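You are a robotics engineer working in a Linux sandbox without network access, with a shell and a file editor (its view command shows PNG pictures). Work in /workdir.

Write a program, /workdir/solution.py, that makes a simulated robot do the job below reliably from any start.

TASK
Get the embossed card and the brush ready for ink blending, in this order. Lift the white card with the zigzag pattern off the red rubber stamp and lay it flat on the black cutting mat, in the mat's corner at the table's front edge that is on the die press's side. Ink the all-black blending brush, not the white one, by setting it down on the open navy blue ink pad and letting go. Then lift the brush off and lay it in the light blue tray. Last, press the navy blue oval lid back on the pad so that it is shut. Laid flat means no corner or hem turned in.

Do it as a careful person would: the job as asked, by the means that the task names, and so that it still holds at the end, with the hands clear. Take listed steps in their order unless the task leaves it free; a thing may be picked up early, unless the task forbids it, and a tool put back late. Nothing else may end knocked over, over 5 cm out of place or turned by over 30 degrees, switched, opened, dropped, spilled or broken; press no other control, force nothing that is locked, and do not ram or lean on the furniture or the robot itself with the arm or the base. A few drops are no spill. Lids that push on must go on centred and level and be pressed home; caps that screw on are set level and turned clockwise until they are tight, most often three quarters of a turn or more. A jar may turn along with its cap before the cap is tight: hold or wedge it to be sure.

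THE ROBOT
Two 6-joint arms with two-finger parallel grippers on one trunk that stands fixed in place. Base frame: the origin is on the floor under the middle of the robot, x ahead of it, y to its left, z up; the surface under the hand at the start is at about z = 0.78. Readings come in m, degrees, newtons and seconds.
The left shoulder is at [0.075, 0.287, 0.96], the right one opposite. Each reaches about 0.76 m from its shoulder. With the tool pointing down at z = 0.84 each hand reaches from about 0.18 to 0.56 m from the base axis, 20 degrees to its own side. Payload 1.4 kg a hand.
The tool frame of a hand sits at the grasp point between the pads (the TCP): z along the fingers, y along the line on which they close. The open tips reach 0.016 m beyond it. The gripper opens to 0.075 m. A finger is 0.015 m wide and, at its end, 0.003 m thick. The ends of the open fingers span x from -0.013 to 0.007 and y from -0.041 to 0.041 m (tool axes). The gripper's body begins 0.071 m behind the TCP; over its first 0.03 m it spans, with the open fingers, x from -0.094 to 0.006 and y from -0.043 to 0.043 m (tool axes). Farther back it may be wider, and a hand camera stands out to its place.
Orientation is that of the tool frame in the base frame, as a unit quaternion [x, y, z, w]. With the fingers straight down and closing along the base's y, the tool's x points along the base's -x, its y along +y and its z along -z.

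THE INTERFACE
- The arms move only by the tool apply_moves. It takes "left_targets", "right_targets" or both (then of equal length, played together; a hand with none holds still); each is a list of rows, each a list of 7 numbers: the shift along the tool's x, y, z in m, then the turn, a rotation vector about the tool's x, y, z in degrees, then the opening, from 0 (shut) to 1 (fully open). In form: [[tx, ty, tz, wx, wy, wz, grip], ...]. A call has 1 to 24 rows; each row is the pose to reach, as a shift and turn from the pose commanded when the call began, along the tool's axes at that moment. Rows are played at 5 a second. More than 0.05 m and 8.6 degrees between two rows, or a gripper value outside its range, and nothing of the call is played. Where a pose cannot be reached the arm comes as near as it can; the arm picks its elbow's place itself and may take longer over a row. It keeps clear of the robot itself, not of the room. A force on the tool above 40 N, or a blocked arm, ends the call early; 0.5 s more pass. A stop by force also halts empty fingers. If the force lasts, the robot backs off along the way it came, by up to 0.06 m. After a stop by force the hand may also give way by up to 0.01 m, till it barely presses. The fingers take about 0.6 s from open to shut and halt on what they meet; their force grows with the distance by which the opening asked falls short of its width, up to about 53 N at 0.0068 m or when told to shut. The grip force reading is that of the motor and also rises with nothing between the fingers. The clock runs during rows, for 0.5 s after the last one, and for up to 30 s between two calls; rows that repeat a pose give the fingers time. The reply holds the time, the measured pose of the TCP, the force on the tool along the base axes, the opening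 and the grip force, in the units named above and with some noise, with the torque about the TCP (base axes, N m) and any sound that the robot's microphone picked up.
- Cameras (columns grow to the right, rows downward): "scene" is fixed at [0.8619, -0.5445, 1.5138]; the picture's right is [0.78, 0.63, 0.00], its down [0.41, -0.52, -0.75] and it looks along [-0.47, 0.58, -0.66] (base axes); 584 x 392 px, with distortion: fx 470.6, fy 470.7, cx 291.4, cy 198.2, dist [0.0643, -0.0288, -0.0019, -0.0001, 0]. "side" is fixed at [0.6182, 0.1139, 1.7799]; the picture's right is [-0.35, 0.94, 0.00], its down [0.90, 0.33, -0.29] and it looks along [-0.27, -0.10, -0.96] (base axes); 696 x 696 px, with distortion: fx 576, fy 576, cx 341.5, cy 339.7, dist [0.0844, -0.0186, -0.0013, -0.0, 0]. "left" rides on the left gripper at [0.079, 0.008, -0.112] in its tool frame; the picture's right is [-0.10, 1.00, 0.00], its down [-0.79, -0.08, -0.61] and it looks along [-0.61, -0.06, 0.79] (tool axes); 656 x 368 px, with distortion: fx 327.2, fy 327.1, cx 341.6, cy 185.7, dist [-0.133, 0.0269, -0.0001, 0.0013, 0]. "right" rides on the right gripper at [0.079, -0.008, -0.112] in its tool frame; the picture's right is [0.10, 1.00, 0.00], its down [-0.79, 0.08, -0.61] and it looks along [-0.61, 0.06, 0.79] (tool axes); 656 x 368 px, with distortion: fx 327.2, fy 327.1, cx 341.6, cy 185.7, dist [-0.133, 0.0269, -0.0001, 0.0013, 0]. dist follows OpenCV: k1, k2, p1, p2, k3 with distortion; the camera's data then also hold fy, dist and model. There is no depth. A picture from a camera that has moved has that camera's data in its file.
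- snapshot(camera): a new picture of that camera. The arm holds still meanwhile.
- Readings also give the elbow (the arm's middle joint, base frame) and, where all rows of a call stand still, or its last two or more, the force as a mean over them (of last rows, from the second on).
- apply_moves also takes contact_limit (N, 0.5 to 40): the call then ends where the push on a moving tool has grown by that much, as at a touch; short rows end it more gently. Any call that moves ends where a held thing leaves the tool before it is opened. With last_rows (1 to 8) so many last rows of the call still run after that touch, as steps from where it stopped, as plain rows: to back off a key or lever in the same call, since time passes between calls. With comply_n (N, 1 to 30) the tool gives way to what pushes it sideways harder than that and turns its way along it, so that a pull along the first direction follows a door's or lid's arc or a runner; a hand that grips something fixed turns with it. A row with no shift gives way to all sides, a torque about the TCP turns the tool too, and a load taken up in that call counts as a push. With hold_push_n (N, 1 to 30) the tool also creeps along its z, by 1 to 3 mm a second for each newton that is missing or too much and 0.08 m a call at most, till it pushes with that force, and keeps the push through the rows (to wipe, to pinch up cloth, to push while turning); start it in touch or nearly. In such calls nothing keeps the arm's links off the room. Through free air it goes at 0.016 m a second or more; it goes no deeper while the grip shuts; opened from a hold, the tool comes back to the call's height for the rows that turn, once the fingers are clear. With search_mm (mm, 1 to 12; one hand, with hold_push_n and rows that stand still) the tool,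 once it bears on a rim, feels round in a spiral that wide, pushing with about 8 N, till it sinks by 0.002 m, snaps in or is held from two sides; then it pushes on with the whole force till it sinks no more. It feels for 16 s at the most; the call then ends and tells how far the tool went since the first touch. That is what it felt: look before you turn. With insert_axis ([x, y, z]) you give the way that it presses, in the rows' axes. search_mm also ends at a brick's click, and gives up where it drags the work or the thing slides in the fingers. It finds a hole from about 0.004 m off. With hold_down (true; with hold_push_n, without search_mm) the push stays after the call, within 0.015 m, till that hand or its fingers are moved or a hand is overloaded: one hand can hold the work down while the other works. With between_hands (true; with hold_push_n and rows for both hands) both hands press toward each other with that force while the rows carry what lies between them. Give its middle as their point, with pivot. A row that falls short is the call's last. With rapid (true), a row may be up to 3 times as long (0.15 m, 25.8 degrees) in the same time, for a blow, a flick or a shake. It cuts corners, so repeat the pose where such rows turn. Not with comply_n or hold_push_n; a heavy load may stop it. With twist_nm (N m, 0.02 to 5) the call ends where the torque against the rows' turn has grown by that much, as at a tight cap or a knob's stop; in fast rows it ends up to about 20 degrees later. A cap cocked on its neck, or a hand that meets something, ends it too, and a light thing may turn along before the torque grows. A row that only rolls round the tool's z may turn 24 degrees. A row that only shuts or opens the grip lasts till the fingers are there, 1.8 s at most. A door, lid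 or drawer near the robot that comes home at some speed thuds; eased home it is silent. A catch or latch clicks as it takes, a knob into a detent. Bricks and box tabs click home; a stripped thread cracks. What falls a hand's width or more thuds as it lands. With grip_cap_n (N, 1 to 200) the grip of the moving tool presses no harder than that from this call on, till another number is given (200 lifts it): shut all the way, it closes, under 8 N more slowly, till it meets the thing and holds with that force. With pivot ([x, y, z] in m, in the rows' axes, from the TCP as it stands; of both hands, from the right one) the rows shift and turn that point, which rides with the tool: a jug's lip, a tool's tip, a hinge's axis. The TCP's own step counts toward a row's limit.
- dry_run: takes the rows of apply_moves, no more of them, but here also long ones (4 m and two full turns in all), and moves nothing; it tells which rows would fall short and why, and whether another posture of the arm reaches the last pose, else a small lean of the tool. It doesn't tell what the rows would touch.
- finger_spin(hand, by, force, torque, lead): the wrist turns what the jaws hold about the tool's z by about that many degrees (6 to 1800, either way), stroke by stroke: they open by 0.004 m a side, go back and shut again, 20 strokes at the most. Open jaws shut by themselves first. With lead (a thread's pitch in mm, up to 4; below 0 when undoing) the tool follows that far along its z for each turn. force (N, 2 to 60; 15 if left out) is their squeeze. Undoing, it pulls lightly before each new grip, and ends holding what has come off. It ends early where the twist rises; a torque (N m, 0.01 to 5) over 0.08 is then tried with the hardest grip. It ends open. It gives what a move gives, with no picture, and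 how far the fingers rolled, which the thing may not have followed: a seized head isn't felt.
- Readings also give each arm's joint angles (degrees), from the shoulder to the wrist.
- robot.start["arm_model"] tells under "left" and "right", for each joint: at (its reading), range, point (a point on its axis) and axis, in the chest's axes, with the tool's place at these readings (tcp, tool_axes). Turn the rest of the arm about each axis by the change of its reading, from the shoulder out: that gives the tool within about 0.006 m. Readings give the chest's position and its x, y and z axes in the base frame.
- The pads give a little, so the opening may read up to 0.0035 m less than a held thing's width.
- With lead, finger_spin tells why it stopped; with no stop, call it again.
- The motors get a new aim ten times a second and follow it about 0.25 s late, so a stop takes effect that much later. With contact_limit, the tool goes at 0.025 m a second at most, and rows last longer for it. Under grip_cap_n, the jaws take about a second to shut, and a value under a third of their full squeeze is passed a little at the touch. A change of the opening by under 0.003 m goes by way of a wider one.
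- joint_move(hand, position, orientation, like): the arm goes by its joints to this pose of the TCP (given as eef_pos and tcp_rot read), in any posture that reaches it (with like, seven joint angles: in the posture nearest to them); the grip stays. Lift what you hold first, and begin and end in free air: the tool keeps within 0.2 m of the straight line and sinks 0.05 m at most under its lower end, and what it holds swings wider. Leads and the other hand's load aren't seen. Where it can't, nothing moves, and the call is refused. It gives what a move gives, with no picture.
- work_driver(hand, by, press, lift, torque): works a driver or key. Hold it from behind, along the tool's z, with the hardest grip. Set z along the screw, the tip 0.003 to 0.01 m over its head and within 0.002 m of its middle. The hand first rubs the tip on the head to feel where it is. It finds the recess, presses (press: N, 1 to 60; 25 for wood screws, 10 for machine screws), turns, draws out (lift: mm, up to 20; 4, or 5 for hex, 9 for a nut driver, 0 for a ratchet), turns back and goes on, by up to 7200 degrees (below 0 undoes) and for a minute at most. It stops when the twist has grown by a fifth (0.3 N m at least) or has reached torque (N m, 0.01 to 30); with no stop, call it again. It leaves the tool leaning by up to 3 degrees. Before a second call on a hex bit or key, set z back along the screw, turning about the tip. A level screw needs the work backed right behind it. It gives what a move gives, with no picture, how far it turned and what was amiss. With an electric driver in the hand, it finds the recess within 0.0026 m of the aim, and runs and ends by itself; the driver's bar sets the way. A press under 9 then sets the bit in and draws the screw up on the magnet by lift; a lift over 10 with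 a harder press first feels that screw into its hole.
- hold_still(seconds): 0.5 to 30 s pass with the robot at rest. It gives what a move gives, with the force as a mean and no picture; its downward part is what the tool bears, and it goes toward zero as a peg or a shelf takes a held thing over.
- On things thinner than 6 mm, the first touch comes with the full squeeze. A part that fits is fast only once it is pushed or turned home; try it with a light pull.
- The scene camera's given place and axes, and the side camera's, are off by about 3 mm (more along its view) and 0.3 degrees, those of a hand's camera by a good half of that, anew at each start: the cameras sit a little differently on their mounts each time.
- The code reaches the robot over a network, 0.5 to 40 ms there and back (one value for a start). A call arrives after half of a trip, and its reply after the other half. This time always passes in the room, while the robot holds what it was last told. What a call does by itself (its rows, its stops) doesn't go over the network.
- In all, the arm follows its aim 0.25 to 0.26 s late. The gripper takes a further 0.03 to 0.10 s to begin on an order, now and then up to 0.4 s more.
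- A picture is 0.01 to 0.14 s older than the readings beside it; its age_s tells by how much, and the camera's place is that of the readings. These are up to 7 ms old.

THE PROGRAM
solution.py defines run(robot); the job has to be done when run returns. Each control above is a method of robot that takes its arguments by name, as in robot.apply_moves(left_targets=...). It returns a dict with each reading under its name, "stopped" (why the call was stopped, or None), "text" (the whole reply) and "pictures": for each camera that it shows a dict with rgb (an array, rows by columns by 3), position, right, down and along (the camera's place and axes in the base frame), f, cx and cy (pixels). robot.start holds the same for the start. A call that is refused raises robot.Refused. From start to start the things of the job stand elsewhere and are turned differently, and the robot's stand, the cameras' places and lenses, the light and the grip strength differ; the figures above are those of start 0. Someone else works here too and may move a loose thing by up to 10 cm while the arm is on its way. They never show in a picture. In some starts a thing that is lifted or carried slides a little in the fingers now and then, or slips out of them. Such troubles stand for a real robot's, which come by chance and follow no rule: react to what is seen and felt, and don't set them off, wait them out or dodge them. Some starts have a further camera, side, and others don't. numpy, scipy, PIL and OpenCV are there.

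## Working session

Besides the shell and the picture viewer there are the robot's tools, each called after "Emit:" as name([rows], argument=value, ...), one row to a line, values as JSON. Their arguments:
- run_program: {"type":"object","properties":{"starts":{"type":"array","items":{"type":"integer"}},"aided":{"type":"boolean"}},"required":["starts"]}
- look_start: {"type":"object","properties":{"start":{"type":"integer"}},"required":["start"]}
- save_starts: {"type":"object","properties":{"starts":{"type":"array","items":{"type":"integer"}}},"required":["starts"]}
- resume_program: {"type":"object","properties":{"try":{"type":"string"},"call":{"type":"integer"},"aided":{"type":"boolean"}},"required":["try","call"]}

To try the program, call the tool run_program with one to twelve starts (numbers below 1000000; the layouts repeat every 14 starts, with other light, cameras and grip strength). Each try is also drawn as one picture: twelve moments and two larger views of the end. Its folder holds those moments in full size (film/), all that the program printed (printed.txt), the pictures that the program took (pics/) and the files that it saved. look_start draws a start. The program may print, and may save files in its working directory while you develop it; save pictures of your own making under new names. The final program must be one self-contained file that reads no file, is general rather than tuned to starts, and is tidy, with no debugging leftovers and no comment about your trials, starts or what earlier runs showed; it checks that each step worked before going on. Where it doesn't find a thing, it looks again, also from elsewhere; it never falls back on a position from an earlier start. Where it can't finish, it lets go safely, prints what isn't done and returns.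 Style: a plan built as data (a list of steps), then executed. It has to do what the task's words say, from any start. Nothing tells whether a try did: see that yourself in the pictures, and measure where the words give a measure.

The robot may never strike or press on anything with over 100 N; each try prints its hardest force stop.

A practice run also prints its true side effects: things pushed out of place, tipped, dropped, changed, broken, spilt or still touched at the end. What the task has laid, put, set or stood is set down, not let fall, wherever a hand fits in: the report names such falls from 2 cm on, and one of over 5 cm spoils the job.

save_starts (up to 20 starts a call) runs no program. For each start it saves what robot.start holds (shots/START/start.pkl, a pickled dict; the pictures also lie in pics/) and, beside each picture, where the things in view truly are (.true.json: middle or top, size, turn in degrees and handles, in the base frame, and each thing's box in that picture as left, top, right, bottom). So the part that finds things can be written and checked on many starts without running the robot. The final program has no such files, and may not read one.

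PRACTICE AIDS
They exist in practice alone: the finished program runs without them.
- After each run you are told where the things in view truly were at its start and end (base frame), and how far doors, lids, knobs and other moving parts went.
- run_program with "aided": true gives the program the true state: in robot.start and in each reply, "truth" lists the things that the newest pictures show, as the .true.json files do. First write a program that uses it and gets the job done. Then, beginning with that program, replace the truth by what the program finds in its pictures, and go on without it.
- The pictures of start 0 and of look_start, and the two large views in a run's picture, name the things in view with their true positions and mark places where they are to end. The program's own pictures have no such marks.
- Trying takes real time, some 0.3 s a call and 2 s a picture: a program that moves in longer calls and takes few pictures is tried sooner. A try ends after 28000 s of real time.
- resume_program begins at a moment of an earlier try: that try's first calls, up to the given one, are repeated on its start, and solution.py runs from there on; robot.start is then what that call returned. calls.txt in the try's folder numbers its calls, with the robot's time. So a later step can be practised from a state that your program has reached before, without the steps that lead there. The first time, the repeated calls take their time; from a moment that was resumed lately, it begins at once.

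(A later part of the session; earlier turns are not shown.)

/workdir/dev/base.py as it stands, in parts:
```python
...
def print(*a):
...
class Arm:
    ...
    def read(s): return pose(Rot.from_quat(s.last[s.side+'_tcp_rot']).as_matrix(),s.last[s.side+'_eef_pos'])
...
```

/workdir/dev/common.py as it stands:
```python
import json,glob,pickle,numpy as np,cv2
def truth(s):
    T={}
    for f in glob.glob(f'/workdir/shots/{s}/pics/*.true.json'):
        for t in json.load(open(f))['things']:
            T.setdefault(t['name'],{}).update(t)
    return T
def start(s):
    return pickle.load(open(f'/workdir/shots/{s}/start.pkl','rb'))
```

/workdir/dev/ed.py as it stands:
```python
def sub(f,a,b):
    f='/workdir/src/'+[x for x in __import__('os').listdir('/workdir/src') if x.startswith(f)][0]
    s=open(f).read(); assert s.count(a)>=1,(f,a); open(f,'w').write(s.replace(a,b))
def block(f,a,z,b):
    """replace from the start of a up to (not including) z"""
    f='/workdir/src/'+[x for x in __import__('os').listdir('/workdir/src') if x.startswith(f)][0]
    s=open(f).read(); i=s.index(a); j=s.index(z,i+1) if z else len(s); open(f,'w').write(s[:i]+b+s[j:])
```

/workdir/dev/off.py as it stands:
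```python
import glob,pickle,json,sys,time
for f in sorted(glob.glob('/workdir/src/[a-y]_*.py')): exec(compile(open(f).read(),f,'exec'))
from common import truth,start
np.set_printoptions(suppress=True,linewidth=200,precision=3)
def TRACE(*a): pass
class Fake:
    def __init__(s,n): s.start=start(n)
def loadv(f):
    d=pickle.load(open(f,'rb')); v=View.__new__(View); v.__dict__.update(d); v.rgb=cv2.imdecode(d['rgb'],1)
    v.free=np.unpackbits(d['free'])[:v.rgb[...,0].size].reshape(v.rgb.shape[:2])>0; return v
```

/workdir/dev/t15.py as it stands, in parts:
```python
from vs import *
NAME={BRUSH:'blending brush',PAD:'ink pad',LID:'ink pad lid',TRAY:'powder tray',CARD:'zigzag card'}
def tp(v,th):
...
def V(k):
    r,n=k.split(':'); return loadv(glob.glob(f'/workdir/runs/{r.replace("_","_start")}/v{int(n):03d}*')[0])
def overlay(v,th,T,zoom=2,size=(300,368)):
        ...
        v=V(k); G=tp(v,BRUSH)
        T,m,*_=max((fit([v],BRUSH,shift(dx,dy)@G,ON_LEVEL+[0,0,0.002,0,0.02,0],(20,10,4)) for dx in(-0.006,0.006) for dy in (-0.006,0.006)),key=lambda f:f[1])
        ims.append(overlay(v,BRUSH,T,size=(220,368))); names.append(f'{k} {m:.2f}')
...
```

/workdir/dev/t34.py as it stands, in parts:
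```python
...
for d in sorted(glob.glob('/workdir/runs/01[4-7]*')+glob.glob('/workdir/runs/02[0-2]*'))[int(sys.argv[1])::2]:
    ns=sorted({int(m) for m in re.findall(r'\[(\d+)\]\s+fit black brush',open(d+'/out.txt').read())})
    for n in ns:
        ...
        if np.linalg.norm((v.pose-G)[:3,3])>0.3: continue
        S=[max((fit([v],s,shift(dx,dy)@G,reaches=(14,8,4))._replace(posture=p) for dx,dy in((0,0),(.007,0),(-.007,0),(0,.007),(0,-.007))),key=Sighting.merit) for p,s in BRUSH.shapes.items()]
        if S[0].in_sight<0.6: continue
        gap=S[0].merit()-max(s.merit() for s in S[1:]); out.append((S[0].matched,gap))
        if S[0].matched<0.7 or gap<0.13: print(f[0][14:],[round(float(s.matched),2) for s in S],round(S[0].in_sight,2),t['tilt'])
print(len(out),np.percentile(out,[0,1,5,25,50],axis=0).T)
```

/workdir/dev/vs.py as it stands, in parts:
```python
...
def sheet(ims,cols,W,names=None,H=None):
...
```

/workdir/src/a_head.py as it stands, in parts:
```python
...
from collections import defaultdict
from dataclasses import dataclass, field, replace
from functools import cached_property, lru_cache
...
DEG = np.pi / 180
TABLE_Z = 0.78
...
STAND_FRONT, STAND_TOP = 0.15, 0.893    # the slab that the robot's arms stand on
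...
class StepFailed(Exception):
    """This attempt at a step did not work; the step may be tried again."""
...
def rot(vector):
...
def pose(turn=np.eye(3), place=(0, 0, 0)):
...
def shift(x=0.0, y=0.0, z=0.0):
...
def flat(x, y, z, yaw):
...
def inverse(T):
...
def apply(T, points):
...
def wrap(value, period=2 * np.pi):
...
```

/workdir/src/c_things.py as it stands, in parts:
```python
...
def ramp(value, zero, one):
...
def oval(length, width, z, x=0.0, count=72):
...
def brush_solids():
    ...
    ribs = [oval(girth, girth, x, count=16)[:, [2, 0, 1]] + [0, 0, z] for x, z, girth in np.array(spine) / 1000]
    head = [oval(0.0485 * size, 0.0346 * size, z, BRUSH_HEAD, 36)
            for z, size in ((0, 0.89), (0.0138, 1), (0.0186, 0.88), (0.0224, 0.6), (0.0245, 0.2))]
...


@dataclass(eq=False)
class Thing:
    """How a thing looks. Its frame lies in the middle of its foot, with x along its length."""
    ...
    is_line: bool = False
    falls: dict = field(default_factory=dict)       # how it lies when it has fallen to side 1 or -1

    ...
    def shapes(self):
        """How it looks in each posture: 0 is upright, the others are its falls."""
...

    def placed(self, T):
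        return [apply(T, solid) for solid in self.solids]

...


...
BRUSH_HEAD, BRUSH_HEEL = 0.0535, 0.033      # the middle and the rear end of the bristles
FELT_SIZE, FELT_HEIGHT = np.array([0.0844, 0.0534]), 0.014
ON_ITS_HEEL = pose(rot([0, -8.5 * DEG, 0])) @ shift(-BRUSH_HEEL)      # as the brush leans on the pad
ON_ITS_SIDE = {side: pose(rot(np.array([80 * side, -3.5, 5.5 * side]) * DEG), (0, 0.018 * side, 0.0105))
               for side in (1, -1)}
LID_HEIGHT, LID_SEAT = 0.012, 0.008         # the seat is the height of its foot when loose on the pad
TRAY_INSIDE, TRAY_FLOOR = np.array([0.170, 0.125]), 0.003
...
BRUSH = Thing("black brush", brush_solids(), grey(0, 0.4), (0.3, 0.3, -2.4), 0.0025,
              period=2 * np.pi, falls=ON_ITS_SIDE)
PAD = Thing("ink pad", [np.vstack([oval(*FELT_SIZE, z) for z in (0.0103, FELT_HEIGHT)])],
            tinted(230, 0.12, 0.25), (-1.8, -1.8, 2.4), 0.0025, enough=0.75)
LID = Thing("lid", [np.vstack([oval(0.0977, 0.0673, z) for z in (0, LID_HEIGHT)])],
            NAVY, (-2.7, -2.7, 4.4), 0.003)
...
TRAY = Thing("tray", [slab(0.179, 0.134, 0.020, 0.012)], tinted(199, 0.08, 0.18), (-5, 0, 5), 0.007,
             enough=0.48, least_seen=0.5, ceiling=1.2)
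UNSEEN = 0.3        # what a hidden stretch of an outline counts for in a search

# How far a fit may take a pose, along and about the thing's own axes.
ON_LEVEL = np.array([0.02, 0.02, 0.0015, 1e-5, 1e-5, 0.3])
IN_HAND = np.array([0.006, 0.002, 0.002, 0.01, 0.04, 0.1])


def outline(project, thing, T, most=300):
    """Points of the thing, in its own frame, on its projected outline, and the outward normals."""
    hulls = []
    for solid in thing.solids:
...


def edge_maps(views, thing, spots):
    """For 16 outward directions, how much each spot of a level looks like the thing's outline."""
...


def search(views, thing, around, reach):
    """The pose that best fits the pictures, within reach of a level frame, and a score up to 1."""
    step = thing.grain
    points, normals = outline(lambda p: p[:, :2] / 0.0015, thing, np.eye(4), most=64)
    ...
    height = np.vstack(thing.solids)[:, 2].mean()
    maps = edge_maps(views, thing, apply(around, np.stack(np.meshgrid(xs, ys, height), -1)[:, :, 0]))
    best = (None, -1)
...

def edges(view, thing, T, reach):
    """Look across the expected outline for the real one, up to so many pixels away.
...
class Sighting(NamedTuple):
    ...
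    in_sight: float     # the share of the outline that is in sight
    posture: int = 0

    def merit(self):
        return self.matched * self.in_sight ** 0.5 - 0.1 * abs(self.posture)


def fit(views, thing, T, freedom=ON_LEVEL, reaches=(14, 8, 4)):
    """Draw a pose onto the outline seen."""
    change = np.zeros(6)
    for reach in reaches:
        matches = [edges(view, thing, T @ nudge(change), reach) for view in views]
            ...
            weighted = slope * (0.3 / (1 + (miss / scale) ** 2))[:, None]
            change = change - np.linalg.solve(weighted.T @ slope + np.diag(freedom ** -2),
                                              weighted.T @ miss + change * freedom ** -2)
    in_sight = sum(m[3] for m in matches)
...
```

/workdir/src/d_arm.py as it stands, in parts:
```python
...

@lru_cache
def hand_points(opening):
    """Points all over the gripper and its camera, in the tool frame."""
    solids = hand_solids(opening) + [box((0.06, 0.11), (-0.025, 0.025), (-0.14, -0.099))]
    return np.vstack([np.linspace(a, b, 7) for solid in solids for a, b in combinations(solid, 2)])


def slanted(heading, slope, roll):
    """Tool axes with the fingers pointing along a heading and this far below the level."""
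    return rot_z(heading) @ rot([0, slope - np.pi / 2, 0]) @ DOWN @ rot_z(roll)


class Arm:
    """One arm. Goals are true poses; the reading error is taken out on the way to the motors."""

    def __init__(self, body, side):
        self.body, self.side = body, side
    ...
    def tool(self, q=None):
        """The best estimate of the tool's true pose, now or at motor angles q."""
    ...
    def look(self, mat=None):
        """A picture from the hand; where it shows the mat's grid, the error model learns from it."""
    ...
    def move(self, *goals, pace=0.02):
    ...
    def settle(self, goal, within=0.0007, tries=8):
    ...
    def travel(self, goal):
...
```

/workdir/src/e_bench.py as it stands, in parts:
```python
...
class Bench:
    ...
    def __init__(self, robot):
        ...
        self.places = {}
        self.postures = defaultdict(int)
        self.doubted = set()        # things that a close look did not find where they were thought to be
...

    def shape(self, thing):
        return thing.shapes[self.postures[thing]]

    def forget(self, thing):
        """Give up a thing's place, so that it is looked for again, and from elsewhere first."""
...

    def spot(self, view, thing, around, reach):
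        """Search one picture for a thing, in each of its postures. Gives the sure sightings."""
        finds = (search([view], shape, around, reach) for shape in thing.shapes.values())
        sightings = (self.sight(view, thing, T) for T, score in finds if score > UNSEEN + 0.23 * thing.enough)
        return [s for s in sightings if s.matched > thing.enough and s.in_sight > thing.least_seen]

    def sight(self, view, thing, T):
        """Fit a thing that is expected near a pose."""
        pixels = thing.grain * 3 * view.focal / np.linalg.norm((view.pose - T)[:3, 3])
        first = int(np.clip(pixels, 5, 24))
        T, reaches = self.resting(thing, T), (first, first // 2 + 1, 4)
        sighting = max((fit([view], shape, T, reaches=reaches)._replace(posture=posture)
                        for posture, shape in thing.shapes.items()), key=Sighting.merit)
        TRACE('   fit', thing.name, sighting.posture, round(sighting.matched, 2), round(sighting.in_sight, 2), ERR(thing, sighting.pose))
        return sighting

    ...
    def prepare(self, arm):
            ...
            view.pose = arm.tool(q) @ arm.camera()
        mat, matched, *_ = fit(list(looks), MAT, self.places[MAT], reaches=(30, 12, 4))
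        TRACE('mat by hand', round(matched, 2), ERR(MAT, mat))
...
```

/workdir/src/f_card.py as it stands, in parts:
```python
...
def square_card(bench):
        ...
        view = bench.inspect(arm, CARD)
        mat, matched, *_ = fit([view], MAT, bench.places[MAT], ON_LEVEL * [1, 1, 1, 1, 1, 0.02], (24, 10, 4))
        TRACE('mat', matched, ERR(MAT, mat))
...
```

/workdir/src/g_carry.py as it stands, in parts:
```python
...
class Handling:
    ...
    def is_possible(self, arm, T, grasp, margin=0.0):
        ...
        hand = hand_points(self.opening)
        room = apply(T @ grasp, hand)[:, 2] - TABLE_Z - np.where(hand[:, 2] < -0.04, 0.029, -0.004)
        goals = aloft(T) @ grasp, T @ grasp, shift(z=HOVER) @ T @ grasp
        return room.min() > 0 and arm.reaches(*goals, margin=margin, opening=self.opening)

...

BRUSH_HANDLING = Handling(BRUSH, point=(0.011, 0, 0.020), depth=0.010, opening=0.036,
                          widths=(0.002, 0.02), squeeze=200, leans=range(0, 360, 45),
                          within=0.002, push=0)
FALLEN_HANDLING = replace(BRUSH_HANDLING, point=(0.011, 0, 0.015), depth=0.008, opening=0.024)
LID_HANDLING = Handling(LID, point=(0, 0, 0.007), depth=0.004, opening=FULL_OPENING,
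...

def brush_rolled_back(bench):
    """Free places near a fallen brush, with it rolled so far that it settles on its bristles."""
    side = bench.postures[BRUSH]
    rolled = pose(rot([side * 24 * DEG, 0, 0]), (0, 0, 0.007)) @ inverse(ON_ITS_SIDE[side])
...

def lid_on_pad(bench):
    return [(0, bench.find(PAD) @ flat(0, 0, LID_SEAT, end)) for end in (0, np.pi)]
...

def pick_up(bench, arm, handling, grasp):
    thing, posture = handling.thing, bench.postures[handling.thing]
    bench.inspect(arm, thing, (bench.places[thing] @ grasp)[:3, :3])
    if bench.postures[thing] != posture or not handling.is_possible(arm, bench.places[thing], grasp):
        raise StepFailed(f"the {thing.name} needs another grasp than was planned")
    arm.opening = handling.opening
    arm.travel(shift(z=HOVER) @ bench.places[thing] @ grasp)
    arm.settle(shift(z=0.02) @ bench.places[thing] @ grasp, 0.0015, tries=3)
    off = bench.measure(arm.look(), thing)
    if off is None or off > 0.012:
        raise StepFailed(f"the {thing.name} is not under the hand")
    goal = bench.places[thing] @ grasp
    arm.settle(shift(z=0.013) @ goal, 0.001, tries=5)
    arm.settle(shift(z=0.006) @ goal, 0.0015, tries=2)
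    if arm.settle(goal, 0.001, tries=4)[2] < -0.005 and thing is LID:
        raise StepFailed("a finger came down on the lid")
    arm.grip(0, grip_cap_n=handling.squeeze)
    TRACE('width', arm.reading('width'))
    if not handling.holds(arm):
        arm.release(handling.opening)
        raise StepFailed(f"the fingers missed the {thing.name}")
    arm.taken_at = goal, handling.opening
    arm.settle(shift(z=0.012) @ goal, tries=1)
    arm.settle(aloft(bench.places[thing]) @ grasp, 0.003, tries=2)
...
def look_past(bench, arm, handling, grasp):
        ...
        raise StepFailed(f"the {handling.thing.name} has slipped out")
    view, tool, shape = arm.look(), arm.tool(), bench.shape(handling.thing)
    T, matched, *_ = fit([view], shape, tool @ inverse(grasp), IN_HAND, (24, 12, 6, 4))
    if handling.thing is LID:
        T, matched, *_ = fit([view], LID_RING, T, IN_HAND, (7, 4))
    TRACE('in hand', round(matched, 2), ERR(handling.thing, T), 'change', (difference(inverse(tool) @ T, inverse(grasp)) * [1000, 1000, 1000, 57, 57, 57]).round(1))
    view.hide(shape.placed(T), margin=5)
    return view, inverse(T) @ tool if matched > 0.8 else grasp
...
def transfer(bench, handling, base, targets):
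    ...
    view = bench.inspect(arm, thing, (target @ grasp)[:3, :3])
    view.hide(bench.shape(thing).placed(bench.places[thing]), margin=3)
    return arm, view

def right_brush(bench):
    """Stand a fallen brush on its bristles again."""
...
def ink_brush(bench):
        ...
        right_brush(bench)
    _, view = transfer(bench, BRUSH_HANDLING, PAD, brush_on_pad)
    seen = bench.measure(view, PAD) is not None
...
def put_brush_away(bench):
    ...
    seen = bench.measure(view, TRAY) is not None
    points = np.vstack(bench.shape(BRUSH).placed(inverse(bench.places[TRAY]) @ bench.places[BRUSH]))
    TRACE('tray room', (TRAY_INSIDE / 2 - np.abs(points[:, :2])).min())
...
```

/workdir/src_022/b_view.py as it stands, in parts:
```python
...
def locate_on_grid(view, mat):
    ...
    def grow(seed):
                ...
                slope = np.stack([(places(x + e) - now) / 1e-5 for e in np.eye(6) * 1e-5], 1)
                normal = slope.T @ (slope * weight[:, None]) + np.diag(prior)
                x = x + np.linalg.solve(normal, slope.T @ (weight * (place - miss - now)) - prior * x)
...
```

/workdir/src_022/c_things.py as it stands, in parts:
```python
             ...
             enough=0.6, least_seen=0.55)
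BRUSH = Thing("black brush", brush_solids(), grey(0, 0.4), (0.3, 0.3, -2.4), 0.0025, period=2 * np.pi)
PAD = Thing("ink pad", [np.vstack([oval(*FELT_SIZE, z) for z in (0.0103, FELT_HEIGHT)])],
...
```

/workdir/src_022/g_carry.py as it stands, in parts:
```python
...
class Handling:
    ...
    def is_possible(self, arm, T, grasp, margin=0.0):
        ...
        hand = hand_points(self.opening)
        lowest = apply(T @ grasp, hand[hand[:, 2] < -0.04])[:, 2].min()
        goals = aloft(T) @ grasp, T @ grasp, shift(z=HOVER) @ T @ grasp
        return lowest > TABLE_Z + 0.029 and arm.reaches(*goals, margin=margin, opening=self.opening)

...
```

```bash
cd /workdir/dev; python - <<'E'
from ed import *
block('c','''    falls: dict = field''','''    def placed''','''    freedom: tuple = ON_LEVEL

''')
block('c','ON_ITS_SIDE =','LID_HEIGHT, LID_SEAT','')
sub('c','''0.0025,
              period=2 * np.pi, falls=ON_ITS_SIDE)''','''0.0025, period=2 * np.pi)''')
block('c','# How far a fit may','def outline','''
@lru_cache
def rolled(roll):
    """The pose of the brush when it lies rolled over by so many degrees, its neck where it was."""
    points = np.vstack(BRUSH.solids) - BRUSH_NECK
    turns = (rot([0, pitch * DEG, 0]) @ rot([roll * DEG, 0, 0]) for pitch in range(-5, 6))
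    turn = max(turns, key=lambda R: (points @ R[2]).min())
    return pose(turn, [BRUSH_NECK[0], 0, -(points @ turn[2]).min()] - turn @ BRUSH_NECK)


@lru_cache
def shape(thing, roll):
    return replace(thing, solids=thing.placed(rolled(roll)), freedom=TUMBLED) if roll else thing


''')
sub('c','''@dataclass(eq=False)
class Thing''','''# How far a fit may take a pose, along and about the thing's own axes.
ON_LEVEL = (0.02, 0.02, 0.0015, 1e-5, 1e-5, 0.3)
TUMBLED = (0.02, 0.02, 0.004, 1e-5, 0.04, 0.3)
IN_HAND = (0.006, 0.002, 0.002, 0.01, 0.04, 0.1)


@dataclass(eq=False)
class Thing''')
sub('c','''FELT_SIZE, FELT_HEIGHT =''','''BRUSH_NECK = (0.011, 0, 0.019)
BRUSH_ROLLS = (0, 80, -80, 105, -105, 130, -130, 155, -155, 180)    # degrees; it lies so after a fall
FELT_SIZE, FELT_HEIGHT =''')
sub('c','''    posture: int = 0
''','''    roll: int = 0       # degrees, of a brush that has fallen over
''')
sub('c','0.1 * abs(self.posture)','0.1 * bool(self.roll)')
sub('c','''def fit(views, thing, T, freedom=ON_LEVEL, reaches=(14, 8, 4)):
    """Draw a pose onto the outline seen."""
    change = np.zeros(6)
''','''def fit(views, thing, T, reaches, freedom=None):
    """Draw a pose onto the outline seen, looking across it by so many pixels in each round."""
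    change, prior = np.zeros(6), np.array(freedom or thing.freedom) ** -2
''')
sub('c','np.diag(freedom ** -2)','np.diag(prior)'); sub('c','change * freedom ** -2','change * prior')
sub('a','dataclass, field, replace','dataclass, replace')
sub('e','self.postures = defaultdict(int)','self.rolls = defaultdict(int)')
block('e','    def shape(self','    def forget','''    def solids(self, thing):
        return shape(thing, self.rolls[thing]).placed(self.places[thing])

''')
sub('e','self.postures[','self.rolls['); sub('e','sighting.posture','sighting.roll')
block('e','    def spot(self','        TRACE(\'   fit','''    def spot(self, view, thing, around, reach):
        """Search one picture for a thing. Gives the sure sightings."""
        rolls = BRUSH_ROLLS[:3] if thing is BRUSH else [0]
        finds = (search(view, shape(thing, roll), around, reach) for roll in rolls)
        sightings = (self.sight(view, thing, T) for T, score in finds if score > UNSEEN + 0.23 * thing.enough)
        return [s for s in sightings if s.matched > thing.enough and s.in_sight > thing.least_seen]

    def sight(self, view, thing, T):
        """Fit a thing that is expected near a pose."""
        pixels = thing.grain * 3 * view.focal / np.linalg.norm((view.pose - T)[:3, 3])
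        first = int(np.clip(pixels, 5, 24))
        T, reaches = self.resting(thing, T), (first, first // 2 + 1, 4)
        sighting = max((fit([view], shape(thing, roll), T, reaches)._replace(roll=roll)
                        for roll in (BRUSH_ROLLS if thing is BRUSH else [0])), key=Sighting.merit)
''')
sub('e','reaches=(30, 12, 4)','(30, 12, 4)')
sub('f','ON_LEVEL * [1, 1, 1, 1, 1, 0.02], (24, 10, 4))','(24, 10, 4), (*ON_LEVEL[:5], 0.006))')
block('c','def edge_maps','    step = thing.grain','''def edge_maps(view, thing, spots):
    """For 16 outward directions, how much each spot of a level looks like the thing's outline."""
    pixels, way = view.project(spots), view.pose[:3, 3] - spots
    like, free = view.sample(thing.colour(*view.hsv), pixels)
    level = view.sample(thing.level(view), pixels)[0]
    steep = ramp(way[..., 2] / np.linalg.norm(way, axis=2), 0.2, 0.4)
    layers = np.dstack([like, level, free * steep * (spots[..., 0] > STAND_FRONT)]).astype(np.float32)
    maps = []
    for x, y, _ in oval(2, 2, 0, count=16):
        shifts = (np.float32([[1, 0, cells * x], [0, 1, cells * y]]) for cells in (1.6, -1.6, -2.6))
        inner, outer, beyond = (cv2.warpAffine(layers, s, spots.shape[1::-1]) for s in shifts)
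        seen = np.minimum(inner[..., 2], beyond[..., 2])
        drop = inner[..., 1] - np.maximum(outer[..., 1], beyond[..., 1])
        maps.append(seen * inner[..., 0] * ramp(drop, 0.3, 1) + (1 - seen) * UNSEEN)
    return np.float32(maps)


def search(view, thing, around, reach):
    """The pose that best fits a picture, within reach of a level frame, and a score up to 1."""
''')
sub('c','edge_maps(views, thing, apply','edge_maps(view, thing, apply')
sub('g','bench.postures','bench.rolls'); sub('g','thing, posture =','thing, roll ='); sub('g','!= posture','!= roll')
sub('g','''    view, tool, shape = arm.look(), arm.tool(), bench.shape(handling.thing)
    T, matched, *_ = fit([view], shape, tool @ inverse(grasp), IN_HAND, (24, 12, 6, 4))''','''    view, tool, held = arm.look(), arm.tool(), shape(handling.thing, bench.rolls[handling.thing])
    T, matched, *_ = fit([view], held, tool @ inverse(grasp), (24, 12, 6, 4), IN_HAND)''')
sub('g','T, IN_HAND, (7, 4))','T, (7, 4), IN_HAND)'); sub('g','view.hide(shape.placed(T)','view.hide(held.placed(T)')
sub('g','bench.shape(thing).placed(bench.places[thing])','bench.solids(thing)')
sub('g','np.vstack(bench.shape(BRUSH).placed(inverse(bench.places[TRAY]) @ bench.places[BRUSH]))','apply(inverse(bench.places[TRAY]), np.vstack(bench.solids(BRUSH)))')
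sub('g','''        room = apply(T @ grasp, hand)[:, 2] - TABLE_Z - np.where(hand[:, 2] < -0.04, 0.029, -0.004)
''','''        lowest = apply(T @ grasp, hand[hand[:, 2] < -0.04])[:, 2].min()
''')
sub('g','room.min() > 0 and','lowest > TABLE_Z + 0.029 and')
sub('g','point=(0.011, 0, 0.020), depth=0.010','point=BRUSH_NECK, depth=0.009')
sub('g','point=(0.011, 0, 0.015), depth=0.008, opening=0.024','point=(BRUSH_NECK[0], 0, 0.008), depth=0.008, opening=0.028')
block('g','def brush_rolled_back','def lid_on_pad','')
block('g','def right_brush','    _, view = transfer(bench, BRUSH_HANDLING, PAD','''def roll_brush_back(bench):
    """Lay a fallen brush down in a free place, rolled toward upright as far as the hand can lean."""
    roll = bench.rolls[BRUSH]
    turn = rolled(roll - 58 * np.sign(roll)) @ inverse(rolled(roll))
    targets = [(cost, T @ turn) for cost, T in bench.free_places(BRUSH, (PAD, LID, TRAY))]
    arm, grasp, target = choose_grasp(bench, FALLEN_HANDLING, targets)
    pick_up(bench, arm, FALLEN_HANDLING, grasp)
    carry(bench, arm, grasp, aloft(target))
    arm.move(shift(z=0.02) @ target @ grasp, pace=0.015)
    lower(arm, target @ grasp, FALLEN_HANDLING.within)
    bench.places[BRUSH] = target @ inverse(turn)
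    arm.release(FALLEN_HANDLING.opening)
    bench.inspect(arm, BRUSH, (bench.places[BRUSH] @ grasp)[:3, :3])


def ink_brush(bench):
    bench.find(BRUSH)
    for _ in range(4):
        if bench.rolls[BRUSH]:
            roll_brush_back(bench)
    if bench.rolls[BRUSH]:
        raise StepFailed("the brush does not come to stand on its bristles")
''')
E
sed -i 's/ON_LEVEL+\[0,0,0.002,0,0.02,0\],(20,10,4)/(20,10,4)/' t15.py
cat > t37.py <<'E'
from t15 import *
import off,re
off.TRACE=lambda *a:None; off.ERR=lambda *a:None
b=Bench(Fake(0))
for r in sys.argv[1:]:
    d='/workdir/runs/'+r.replace('_','_start'); seen=set()
    for n in sorted({int(m) for m in re.findall(r'\[(\d+)\]\s+fit black brush',open(d+'/out.txt').read())}):
      for f in glob.glob(f'{d}/v{n:03d}_*.pkl'):
        v=loadv(f); t=v.truth.get('blending brush')
        if not t or t['tilt']<20: continue
        key=(tuple(t['centre']),tuple(v.pose[:3,3].round(2)))
        if key in seen or len(seen)>7: continue
        seen.add(key)
        G=flat(*t['centre'][:2],TABLE_Z,t['yaw']*DEG); b.places={PAD:tp(v,PAD),BRUSH:G}; t0=time.time()
        if b.measure(v,BRUSH) is None: print(f[14:],'none'); continue
        t1=time.time()-t0; T=b.resting(BRUSH,b.places[BRUSH])
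        S={q:fit([v],shape(BRUSH,q),T,(12,7,4)) for q in sorted(BRUSH_ROLLS)}
        print(f[14:],t['tilt'],b.rolls[BRUSH],[int(100*s.matched) for s in S.values()],round(S[0].in_sight,1),'z',round(1000*(b.places[BRUSH][2,3]-t['centre'][2]+0.013)),round(t1,1))
E
python t37.py 025_4 025_11 > a.txt & python t37.py 025_5 022_36 > b.txt; wait; cat a.txt b.txt
```

```text
025_start4/v091_right.pkl 179 180 [54, 59, 39, 22, 44, 80, 63, 63, 72, 96] 0.6 z 2 0.4
025_start4/v097_right.pkl 179 180 [76, 64, 63, 58, 65, 71, 75, 70, 78, 92] 0.8 z 2 0.3
025_start4/v103_right.pkl 179 180 [62, 53, 47, 47, 79, 58, 65, 66, 74, 94] 0.7 z 3 0.4
025_start4/v117_right.pkl 179 0 [55, 62, 49, 62, 94, 62, 61, 34, 55, 94] 1.0 z 3 0.3
025_start4/v123_right.pkl 179 180 [52, 56, 59, 54, 73, 59, 58, 58, 58, 91] 0.7 z 2 0.4
025_start4/v178_right.pkl 179 0 [54, 61, 61, 59, 95, 61, 59, 58, 56, 94] 1.0 z 3 0.3
025_start4/v182_right.pkl 179 180 [51, 60, 58, 58, 75, 58, 59, 59, 45, 90] 0.7 z 2 0.4
025_start4/v196_right.pkl 179 180 [57, 62, 25, 58, 83, 60, 62, 32, 56, 94] 1.0 z 1 0.3
025_start11/v073_right.pkl 137 -130 [63, 80, 71, 71, 32, 40, 45, 40, 30, 50] 1.0 z 0 0.3
025_start11/v077_left.pkl 137 -130 [68, 81, 63, 68, 43, 50, 50, 52, 48, 43] 1.0 z -2 0.3
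025_start11/v081_left.pkl 137 -130 [58, 85, 62, 63, 42, 33, 36, 45, 48, 39] 0.8 z -1 0.3
025_start11/v085_left.pkl 137 -130 [68, 80, 62, 67, 46, 50, 50, 51, 44, 41] 1.0 z -2 0.3
025_start5/v105_right.pkl 118 -105 [54, 56, 68, 60, 37, 46, 48, 38, 46, 48] 0.9 z -4 0.3
025_start5/v107_right.pkl 118 -105 [60, 65, 67, 55, 44, 35, 39, 43, 47, 57] 0.9 z -13 0.3
025_start5/v109_right.pkl 118 0 [54, 64, 63, 57, 66, 32, 33, 30, 43, 44] 0.9 z -8 1.5
025_start5/v120_left.pkl none
025_start5/v131_right.pkl none
025_start5/v135_right.pkl 118 -80 [56, 61, 71, 68, 43, 38, 36, 35, 36, 40] 1.0 z -4 0.3
025_start5/v141_right.pkl 118 -80 [56, 70, 66, 69, 37, 28, 37, 35, 26, 31] 0.9 z -8 0.4
025_start5/v147_right.pkl 118 -80 [58, 66, 74, 74, 47, 37, 35, 38, 43, 41] 1.0 z -5 0.3
022_start36/v132_left.pkl 77 -80 [50, 69, 69, 81, 60, 28, 25, 18, 23, 42] 1.0 z -2 0.3
022_start36/v134_left.pkl 77 -80 [33, 58, 68, 85, 62, 27, 31, 34, 30, 40] 1.0 z -4 0.3
022_start36/v136_left.pkl 77 -80 [72, 86, 81, 89, 54, 44, 38, 46, 53, 63] 1.0 z -2 0.3
022_start36/v147_left.pkl 77 0 [83, 84, 81, 83, 87, 86, 85, 86, 81, 81] 0.3 z 0 0.3
022_start36/v151_left.pkl 77 -80 [64, 76, 80, 87, 50, 34, 35, 36, 42, 52] 1.0 z -2 0.3
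022_start36/v156_left.pkl 77 -80 [54, 68, 68, 80, 42, 19, 17, 17, 32, 46] 0.9 z -2 1.9
022_start36/v185_left.pkl 77 -80 [66, 70, 70, 76, 43, 22, 21, 26, 53, 60] 1.0 z -4 0.3
022_start36/v188_left.pkl 77 -105 [77, 74, 79, 80, 27, 35, 34, 30, 24, 63] 1.0 z 1 0.3
```

```bash
cd /workdir/dev; python - <<'E'
from ed import *
block('c','''    def merit(self)''','def fit(','''    def merit(self):
        return self.matched * self.in_sight ** 0.5


''')
sub('e','self.places[thing], _, _, self.rolls[thing] = max(sightings, key=Sighting.merit)','self.places[thing] = max(sightings, key=Sighting.merit).pose')
sub('e','''        sighting = max((fit([view], shape(thing, roll), T, reaches)._replace(roll=roll)
                        for roll in (BRUSH_ROLLS if thing is BRUSH else [0])), key=Sighting.merit)
''','''        fits = [fit([view], shape(thing, roll), T, reaches)._replace(roll=roll)
                for roll in (BRUSH_ROLLS if thing is BRUSH else [0])]
        sighting = max(fits, key=lambda s: s.merit() + 0.06 * (s.roll == self.rolls[thing]))
''')
sub('e','"""Fit a thing that is expected near a pose."""','"""Fit a thing that is expected near a pose. In doubt, it has not rolled since last seen."""')
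block('g','def pick_up','    goal = bench.places[thing] @ grasp','''def pick_up(bench, arm, handling, grasp):
    thing, roll = handling.thing, bench.rolls[handling.thing]

    def check_grasp():
        if abs(bench.rolls[thing] - roll) > 60 or not handling.is_possible(arm, bench.places[thing], grasp):
            raise StepFailed(f"the {thing.name} needs another grasp than was planned")

    bench.inspect(arm, thing, (bench.places[thing] @ grasp)[:3, :3])
    check_grasp()
    arm.opening = handling.opening
    arm.travel(shift(z=HOVER) @ bench.places[thing] @ grasp)
    arm.settle(shift(z=0.02) @ bench.places[thing] @ grasp, 0.0015, tries=3)
    off = bench.measure(arm.look(), thing)
    if off is None or off > 0.012:
        raise StepFailed(f"the {thing.name} is not under the hand")
    check_grasp()
''')
sub('g','abs(bench.rolls[thing] - roll) > 60 or not handling','abs(wrap(bench.rolls[thing] - roll, 360)) > 60 or not handling')
sub('g','''        arm.release(handling.opening)
        raise StepFailed(f"the fingers missed''','''        arm.release(handling.opening)
        if handling is BRUSH_HANDLING:
            bench.rolls[BRUSH] = 180        # on its back it looks much the same, but its neck lies lower
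        raise StepFailed(f"the fingers missed''')
sub('g','''    bench.places[BRUSH] = target @ inverse(turn)
''','''    bench.places[BRUSH], bench.rolls[BRUSH] = target @ inverse(turn), 0
''')
s=open('t34.py').read()
s=s.replace("for p,s in BRUSH.shapes.items()","for p in BRUSH_ROLLS").replace("fit([v],s,","fit([v],shape(BRUSH,p),").replace("posture=p","roll=p").replace("if S[0].matched<0.7 or gap<0.13","if gap<-0.005").replace("in_sight<0.6","in_sight<0.3")
open('t34.py','w').write(s)
E
python t34.py 0 > a.txt & python t34.py 1 > b.txt; wait; cat a.txt b.txt
```

```text
014_start0/v140_right.pkl [0.83, 0.51, 0.42, 0.67, 0.37, 0.85, 0.34, 0.54, 0.35, 0.35] 0.88 8
014_start4/v140_left.pkl [0.8, 0.62, 0.52, 0.6, 0.55, 0.61, 0.51, 0.81, 0.44, 0.59] 1.0 9
014_start4/v161_right.pkl [0.79, 0.42, 0.6, 0.38, 0.57, 0.43, 0.67, 0.4, 0.82, 0.55] 1.0 9
016_start4/v144_right.pkl [0.83, 0.42, 0.47, 0.41, 0.59, 0.43, 0.69, 0.43, 0.84, 0.52] 1.0 8
017_start17/v141_right.pkl [0.88, 0.54, 0.58, 0.62, 0.6, 0.62, 0.7, 0.69, 0.69, 0.9] 0.72 9
022_start37/v116_left.pkl [0.83, 0.76, 0.87, 0.75, 0.86, 0.77, 0.86, 0.81, 0.83, 0.83] 0.52 0
022_start39/v137_left.pkl [0.72, 0.54, 0.36, 0.62, 0.31, 0.63, 0.44, 0.74, 0.49, 0.56] 1.0 9
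131 [[ 0.582  0.662  0.682  0.806  0.88 ]
 [-0.045 -0.038 -0.007  0.021  0.044]]
014_start10/v142_left.pkl [0.83, 0.48, 0.63, 0.41, 0.64, 0.43, 0.86, 0.49, 0.61, 0.39] 0.9 8
014_start3/v137_right.pkl [0.88, 0.56, 0.59, 0.59, 0.52, 0.67, 0.71, 0.71, 0.78, 0.91] 0.7 9
014_start8/v250_left.pkl [0.94, 0.95, 0.95, 0.95, 0.93, 0.95, 0.93, 0.94, 0.94, 0.95] 0.37 0
014_start8/v308_left.pkl [0.79, 0.7, 0.55, 0.68, 0.49, 0.8, 0.5, 0.63, 0.55, 0.59] 0.83 8
016_start5/v146_right.pkl [0.96, 0.55, 0.48, 0.56, 0.51, 0.59, 0.58, 0.66, 0.64, 0.97] 1.0 0
017_start12/v127_left.pkl [0.84, 0.59, 0.66, 0.57, 0.65, 0.61, 0.62, 0.58, 0.48, 0.85] 1.0 8
017_start19/v167_right.pkl [0.85, 0.37, 0.51, 0.39, 0.55, 0.56, 0.54, 0.7, 0.62, 0.9] 1.0 0
017_start33/v108_right.pkl [0.95, 0.89, 0.89, 0.88, 0.91, 0.92, 0.95, 0.95, 0.95, 0.95] 0.5 0
017_start33/v110_right.pkl [0.94, 0.89, 0.9, 0.88, 0.91, 0.9, 0.95, 0.95, 0.96, 0.95] 0.51 0
022_start34/v139_right.pkl [0.87, 0.61, 0.64, 0.54, 0.61, 0.6, 0.69, 0.66, 0.75, 0.84] 0.68 9
123 [[ 0.597  0.732  0.786  0.859  0.906]
 [-0.062 -0.043 -0.009  0.018  0.057]]
```

```bash
cd /workdir/dev; python - <<'E'
from t15 import *
ims=[];N=['025_4:117','025_4:123','025_4:178','025_11:73','025_11:81','025_5:135','016_5:146','017_19:167','017_12:127','022_39:137','017_17:141','022_28:93']
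N[-1]='017_33:112' if glob.glob('/workdir/runs/017_start33/v112*') else '022_34:139'
for k in N:
    v=V(k); t=v.truth['blending brush']; u=v.project(apply(flat(*t['centre'],t['yaw']*DEG),[[0.04,0,0]]))[0]
    ims.append((255*(cv2.getRectSubPix(v.rgb,(130,150),tuple(u.tolist()))/255.)**0.7).astype(np.uint8))
sheet(ims,6,260,N,H=300)
E
```

```text
(no output)
```

View /workdir/dev/t.png

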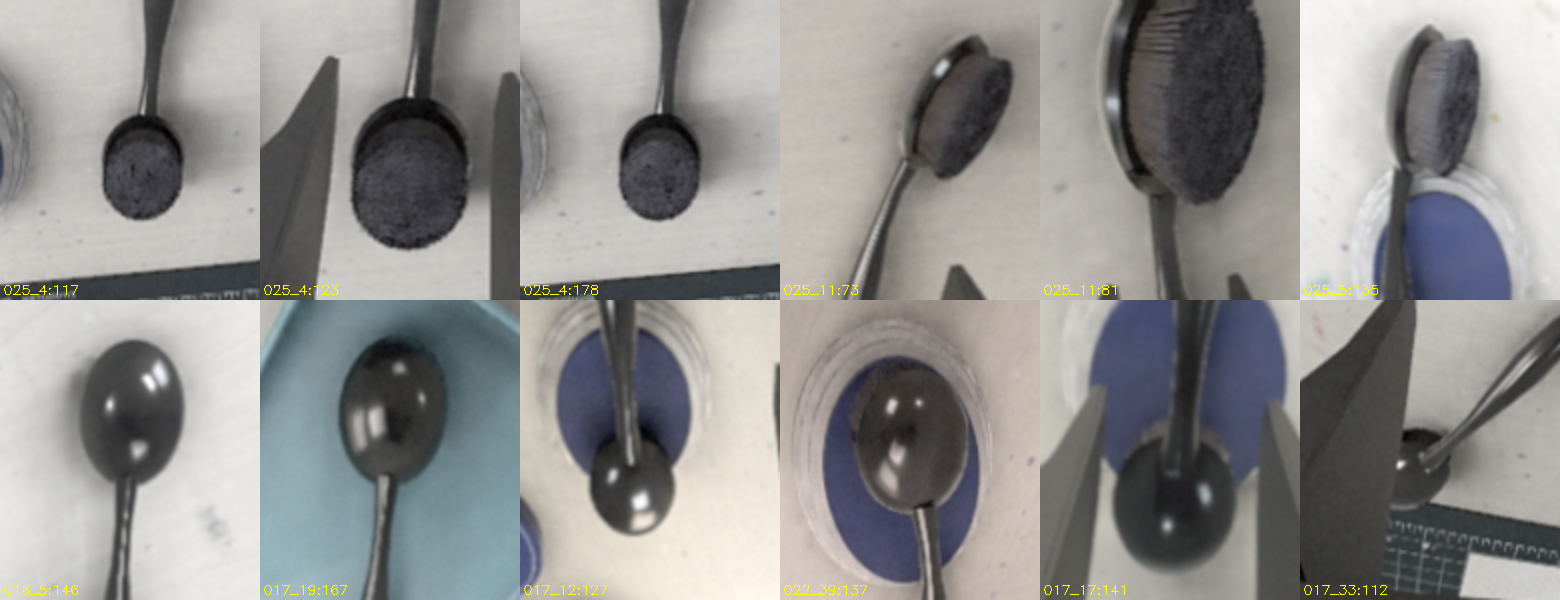

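```bash
cd /workdir/dev; cat > t38.py <<'E'
from t15 import *
import off,re
def glint(v,T):
    dome=np.array([oval(0.0485*s,0.0346*s,0.022,BRUSH_HEAD,48) for s in np.linspace(0.05,0.7,12)])
    val,free=v.sample(v.balanced.min(2),v.project(apply(T,dome)))
    return (val[free].max()-np.median(val[free]),free.mean()) if free.any() else (0,0)
up=[];fl=[]
for d in sorted(glob.glob('/workdir/runs/01[4-7]*')+glob.glob('/workdir/runs/02[0-25]*'))[int(sys.argv[1])::2]:
    ns=sorted({int(m) for m in re.findall(r'\[(\d+)\]\s+fit black brush',open(d+'/out.txt').read())})
    for n in ns:
        f=glob.glob(f'{d}/v{n:03d}_*t.pkl')
        if not f: continue
        v=loadv(f[0]); t=v.truth.get('blending brush')
        if not t: continue
        G=tp(v,BRUSH) if t['tilt']<12 else flat(*t['centre'][:2],TABLE_Z,t['yaw']*DEG)
        if np.linalg.norm((v.pose-G)[:3,3])>0.3: continue
        S=max((fit([v],BRUSH,shift(dx,dy)@G,(14,8,4)) for dx,dy in((0,0),(.007,0),(-.007,0),(0,.007),(0,-.007))),key=Sighting.merit)
        if S.in_sight<0.3: continue
        g,fr=glint(v,S.pose); (up if t['tilt']<12 else fl).append((round(float(g),2),round(float(fr),1),t['tilt'],f[0][14:-4]))
print(len(up),sorted(up)[:12]); print(len(fl),sorted((a,c) for a,b,c,d in fl))
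E
python t38.py 0 > a.txt & python t38.py 1 > b.txt; wait; cat a.txt b.txt
```

```text
155 [(0.0, 0.0, 0, '022_start37/v116_left'), (0.36, 1.0, 0, '017_start17/v109_right'), (0.4, 1.0, 0, '017_start17/v103_right'), (0.42, 1.0, 9, '017_start17/v133_right'), (0.43, 1.0, 0, '025_start6/v045_left'), (0.45, 1.0, 9, '017_start17/v137_right'), (0.46, 1.0, 0, '016_start6/v114_right'), (0.52, 1.0, 9, '022_start30/v148_right'), (0.6, 1.0, 9, '017_start17/v141_right'), (0.62, 1.0, 0, '017_start11/v098_left'), (0.63, 1.0, 0, '016_start4/v171_right'), (0.64, 1.0, 0, '016_start6/v109_right')]
15 [(0.05, 179), (0.06, 179), (0.07, 179), (0.07, 179), (0.07, 179), (0.08, 179), (0.08, 179), (0.08, 179), (0.08, 179), (0.08, 179), (0.09, 179), (0.1, 179), (0.1, 179), (0.11, 179), (0.57, 179)]
149 [(0.0, 0.0, 0, '014_start8/v250_left'), (0.0, 0.0, 0, '017_start33/v102_right'), (0.0, 0.0, 0, '017_start33/v108_right'), (0.0, 0.0, 0, '017_start33/v110_right'), (0.22, 0.2, 0, '017_start33/v112_right'), (0.34, 1.0, 0, '025_start3/v028_right'), (0.35, 1.0, 0, '025_start7/v087_right'), (0.37, 1.0, 0, '014_start3/v100_right'), (0.37, 1.0, 0, '025_start3/v033_right'), (0.38, 1.0, 0, '014_start3/v095_right'), (0.4, 1.0, 0, '022_start34/v098_right'), (0.42, 1.0, 0, '022_start31/v117_right')]
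32 [(0.06, 179), (0.08, 118), (0.09, 118), (0.13, 118), (0.14, 118), (0.16, 118), (0.17, 137), (0.17, 137), (0.18, 137), (0.18, 137), (0.25, 77), (0.27, 118), (0.29, 118), (0.31, 118), (0.33, 77), (0.34, 77), (0.37, 118), (0.51, 118), (0.53, 118), (0.59, 137), (0.61, 137), (0.61, 137), (0.63, 137), (0.64, 137), (0.66, 137), (0.69, 137), (0.72, 77), (0.75, 137), (0.76, 77), (0.77, 137), (0.78, 77), (0.79, 77)]
```

```bash
cd /workdir/dev; python - <<'E'
from ed import *
block('e','        fits = [fit([view], shape','        TRACE(\'   fit','''        sighting = (fit_brush(view, T, reaches, self.rolls[BRUSH]) if thing is BRUSH
                    else fit([view], thing, T, reaches))
''')
sub('e',' In doubt, it has not rolled since last seen.','')
s=open('/workdir/src/c_things.py').read().rstrip('\n')+'''


def fit_brush(view, T, reaches, last_roll):
    """Fit the brush at each roll. Some have like outlines, but upright its head's glossy back glints."""
    fits = {roll: fit([view], shape(BRUSH, roll), T, reaches)._replace(roll=roll) for roll in BRUSH_ROLLS}
    back = [oval(*HEAD_SIZE * size, 0.022, BRUSH_HEAD) for size in np.linspace(0.05, 0.7, 12)]
    light, free = view.sample(view.balanced.min(2), view.project(apply(fits[0].pose, back)))
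    if free.mean() < 0.9:
        return fits[last_roll]
    handicap = 0.15 if light[free].max() > np.median(light) + 0.2 else -0.03
    return max(fits.values(), key=lambda s: s.merit() - handicap * bool(s.roll))


'''
open('/workdir/src/c_things.py','w').write(s)
sub('c','oval(0.0485 * size, 0.0346 * size, z,','oval(*HEAD_SIZE * size, z,')
sub('c','BRUSH_NECK = (0.011, 0, 0.019)','HEAD_SIZE, BRUSH_NECK = np.array([0.0485, 0.0346]), (0.011, 0, 0.019)')
block('g','        if handling is BRUSH_HANDLING:','        raise StepFailed(f"the fingers missed','')
E
cat > t39.py <<'E'
from t15 import *
import off,re,collections
off.TRACE=lambda *a:None; off.ERR=lambda *a:None
b=Bench(Fake(0)); C=collections.Counter(); rng=np.random.default_rng(0)
for d in sorted(glob.glob('/workdir/runs/01[4-7]*')+glob.glob('/workdir/runs/02[0-25]*'))[int(sys.argv[1])::2]:
    for n in sorted({int(m) for m in re.findall(r'\[(\d+)\]\s+fit black brush',open(d+'/out.txt').read())}):
        f=glob.glob(f'{d}/v{n:03d}_*t.pkl')
        if not f: continue
        v=loadv(f[0]); t=v.truth.get('blending brush')
        if not t: continue
        G=flat(*t['centre'][:2],TABLE_Z,t['yaw']*DEG)
        if np.linalg.norm((v.pose-G)[:3,3])>0.3 or edges(v,BRUSH,G,4)[3]<0.5*edges(v,BRUSH,G,4)[4]: continue
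        b.places={PAD:tp(v,PAD),TRAY:tp(v,TRAY),BRUSH:G}; b.rolls[BRUSH]=0
        r=None if b.measure(v,BRUSH) is None else b.rolls[BRUSH]
        C[t['tilt']*(t['tilt']>12),r]+=1
        if (t['tilt']>12)!=bool(r) or r is None: print(f[0][14:],t['tilt'],r)
print(C)
E
python t39.py 0 > a.txt & python t39.py 1 > b.txt; wait; cat a.txt b.txt
```

```text
025_start2/v028_left.pkl 0 180
025_start4/v097_right.pkl 179 0
Counter({(0, 0): 152, (179, 180): 14, (0, 180): 1, (179, 0): 1})
025_start5/v109_right.pkl 118 0
Counter({(0, 0): 147, (137, -130): 13, (77, -80): 6, (118, -80): 5, (118, -130): 3, (118, -105): 2, (77, -105): 1, (118, 0): 1, (179, 180): 1})
```

```bash
cd /workdir/dev; python - <<'E'
from t15 import *
import off
off.TRACE=lambda *a:None; off.ERR=lambda *a:None
b=Bench(Fake(0)); ims=[];N=['025_2:28','025_4:97','025_5:109']
for k in N:
    v=V(k); t=v.truth['blending brush']; G=flat(*t['centre'][:2],TABLE_Z,t['yaw']*DEG)
    b.places={PAD:tp(v,PAD),TRAY:tp(v,TRAY),BRUSH:G}; b.rolls[BRUSH]=0; b.measure(v,BRUSH)
    T=b.resting(BRUSH,b.places[BRUSH]); F={r:fit([v],shape(BRUSH,r),T,(12,7,4)) for r in BRUSH_ROLLS}
    back = [oval(*HEAD_SIZE * size, 0.022, BRUSH_HEAD) for size in np.linspace(0.05, 0.7, 12)]
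    light, free = v.sample(v.balanced.min(2), v.project(apply(F[0].pose, back)))
    print(k,{r:round(float(s.matched),2) for r,s in F.items()},free.mean(),light.max()-np.median(light))
    ims.append(overlay(v,BRUSH,F[0].pose,size=(220,368)))
sheet(ims,3,330,N,H=552)
E
```

```text
025_2:28 {0: 0.88, 80: 0.59, -80: 0.36, 105: 0.57, -105: 0.4, 130: 0.6, -130: 0.43, 155: 0.69, -155: 0.63, 180: 0.81} 1.0 0.9991231
025_4:97 {0: 0.67, 80: 0.73, -80: 0.57, 105: 0.74, -105: 0.63, 130: 0.75, -130: 0.66, 155: 0.78, -155: 0.74, 180: 0.92} 0.05787037037037037 0.62959313
025_5:109 {0: 0.67, 80: 0.33, -80: 0.58, 105: 0.33, -105: 0.64, 130: 0.3, -130: 0.64, 155: 0.44, -155: 0.54, 180: 0.44} 0.9409722222222222 0.38375446
```

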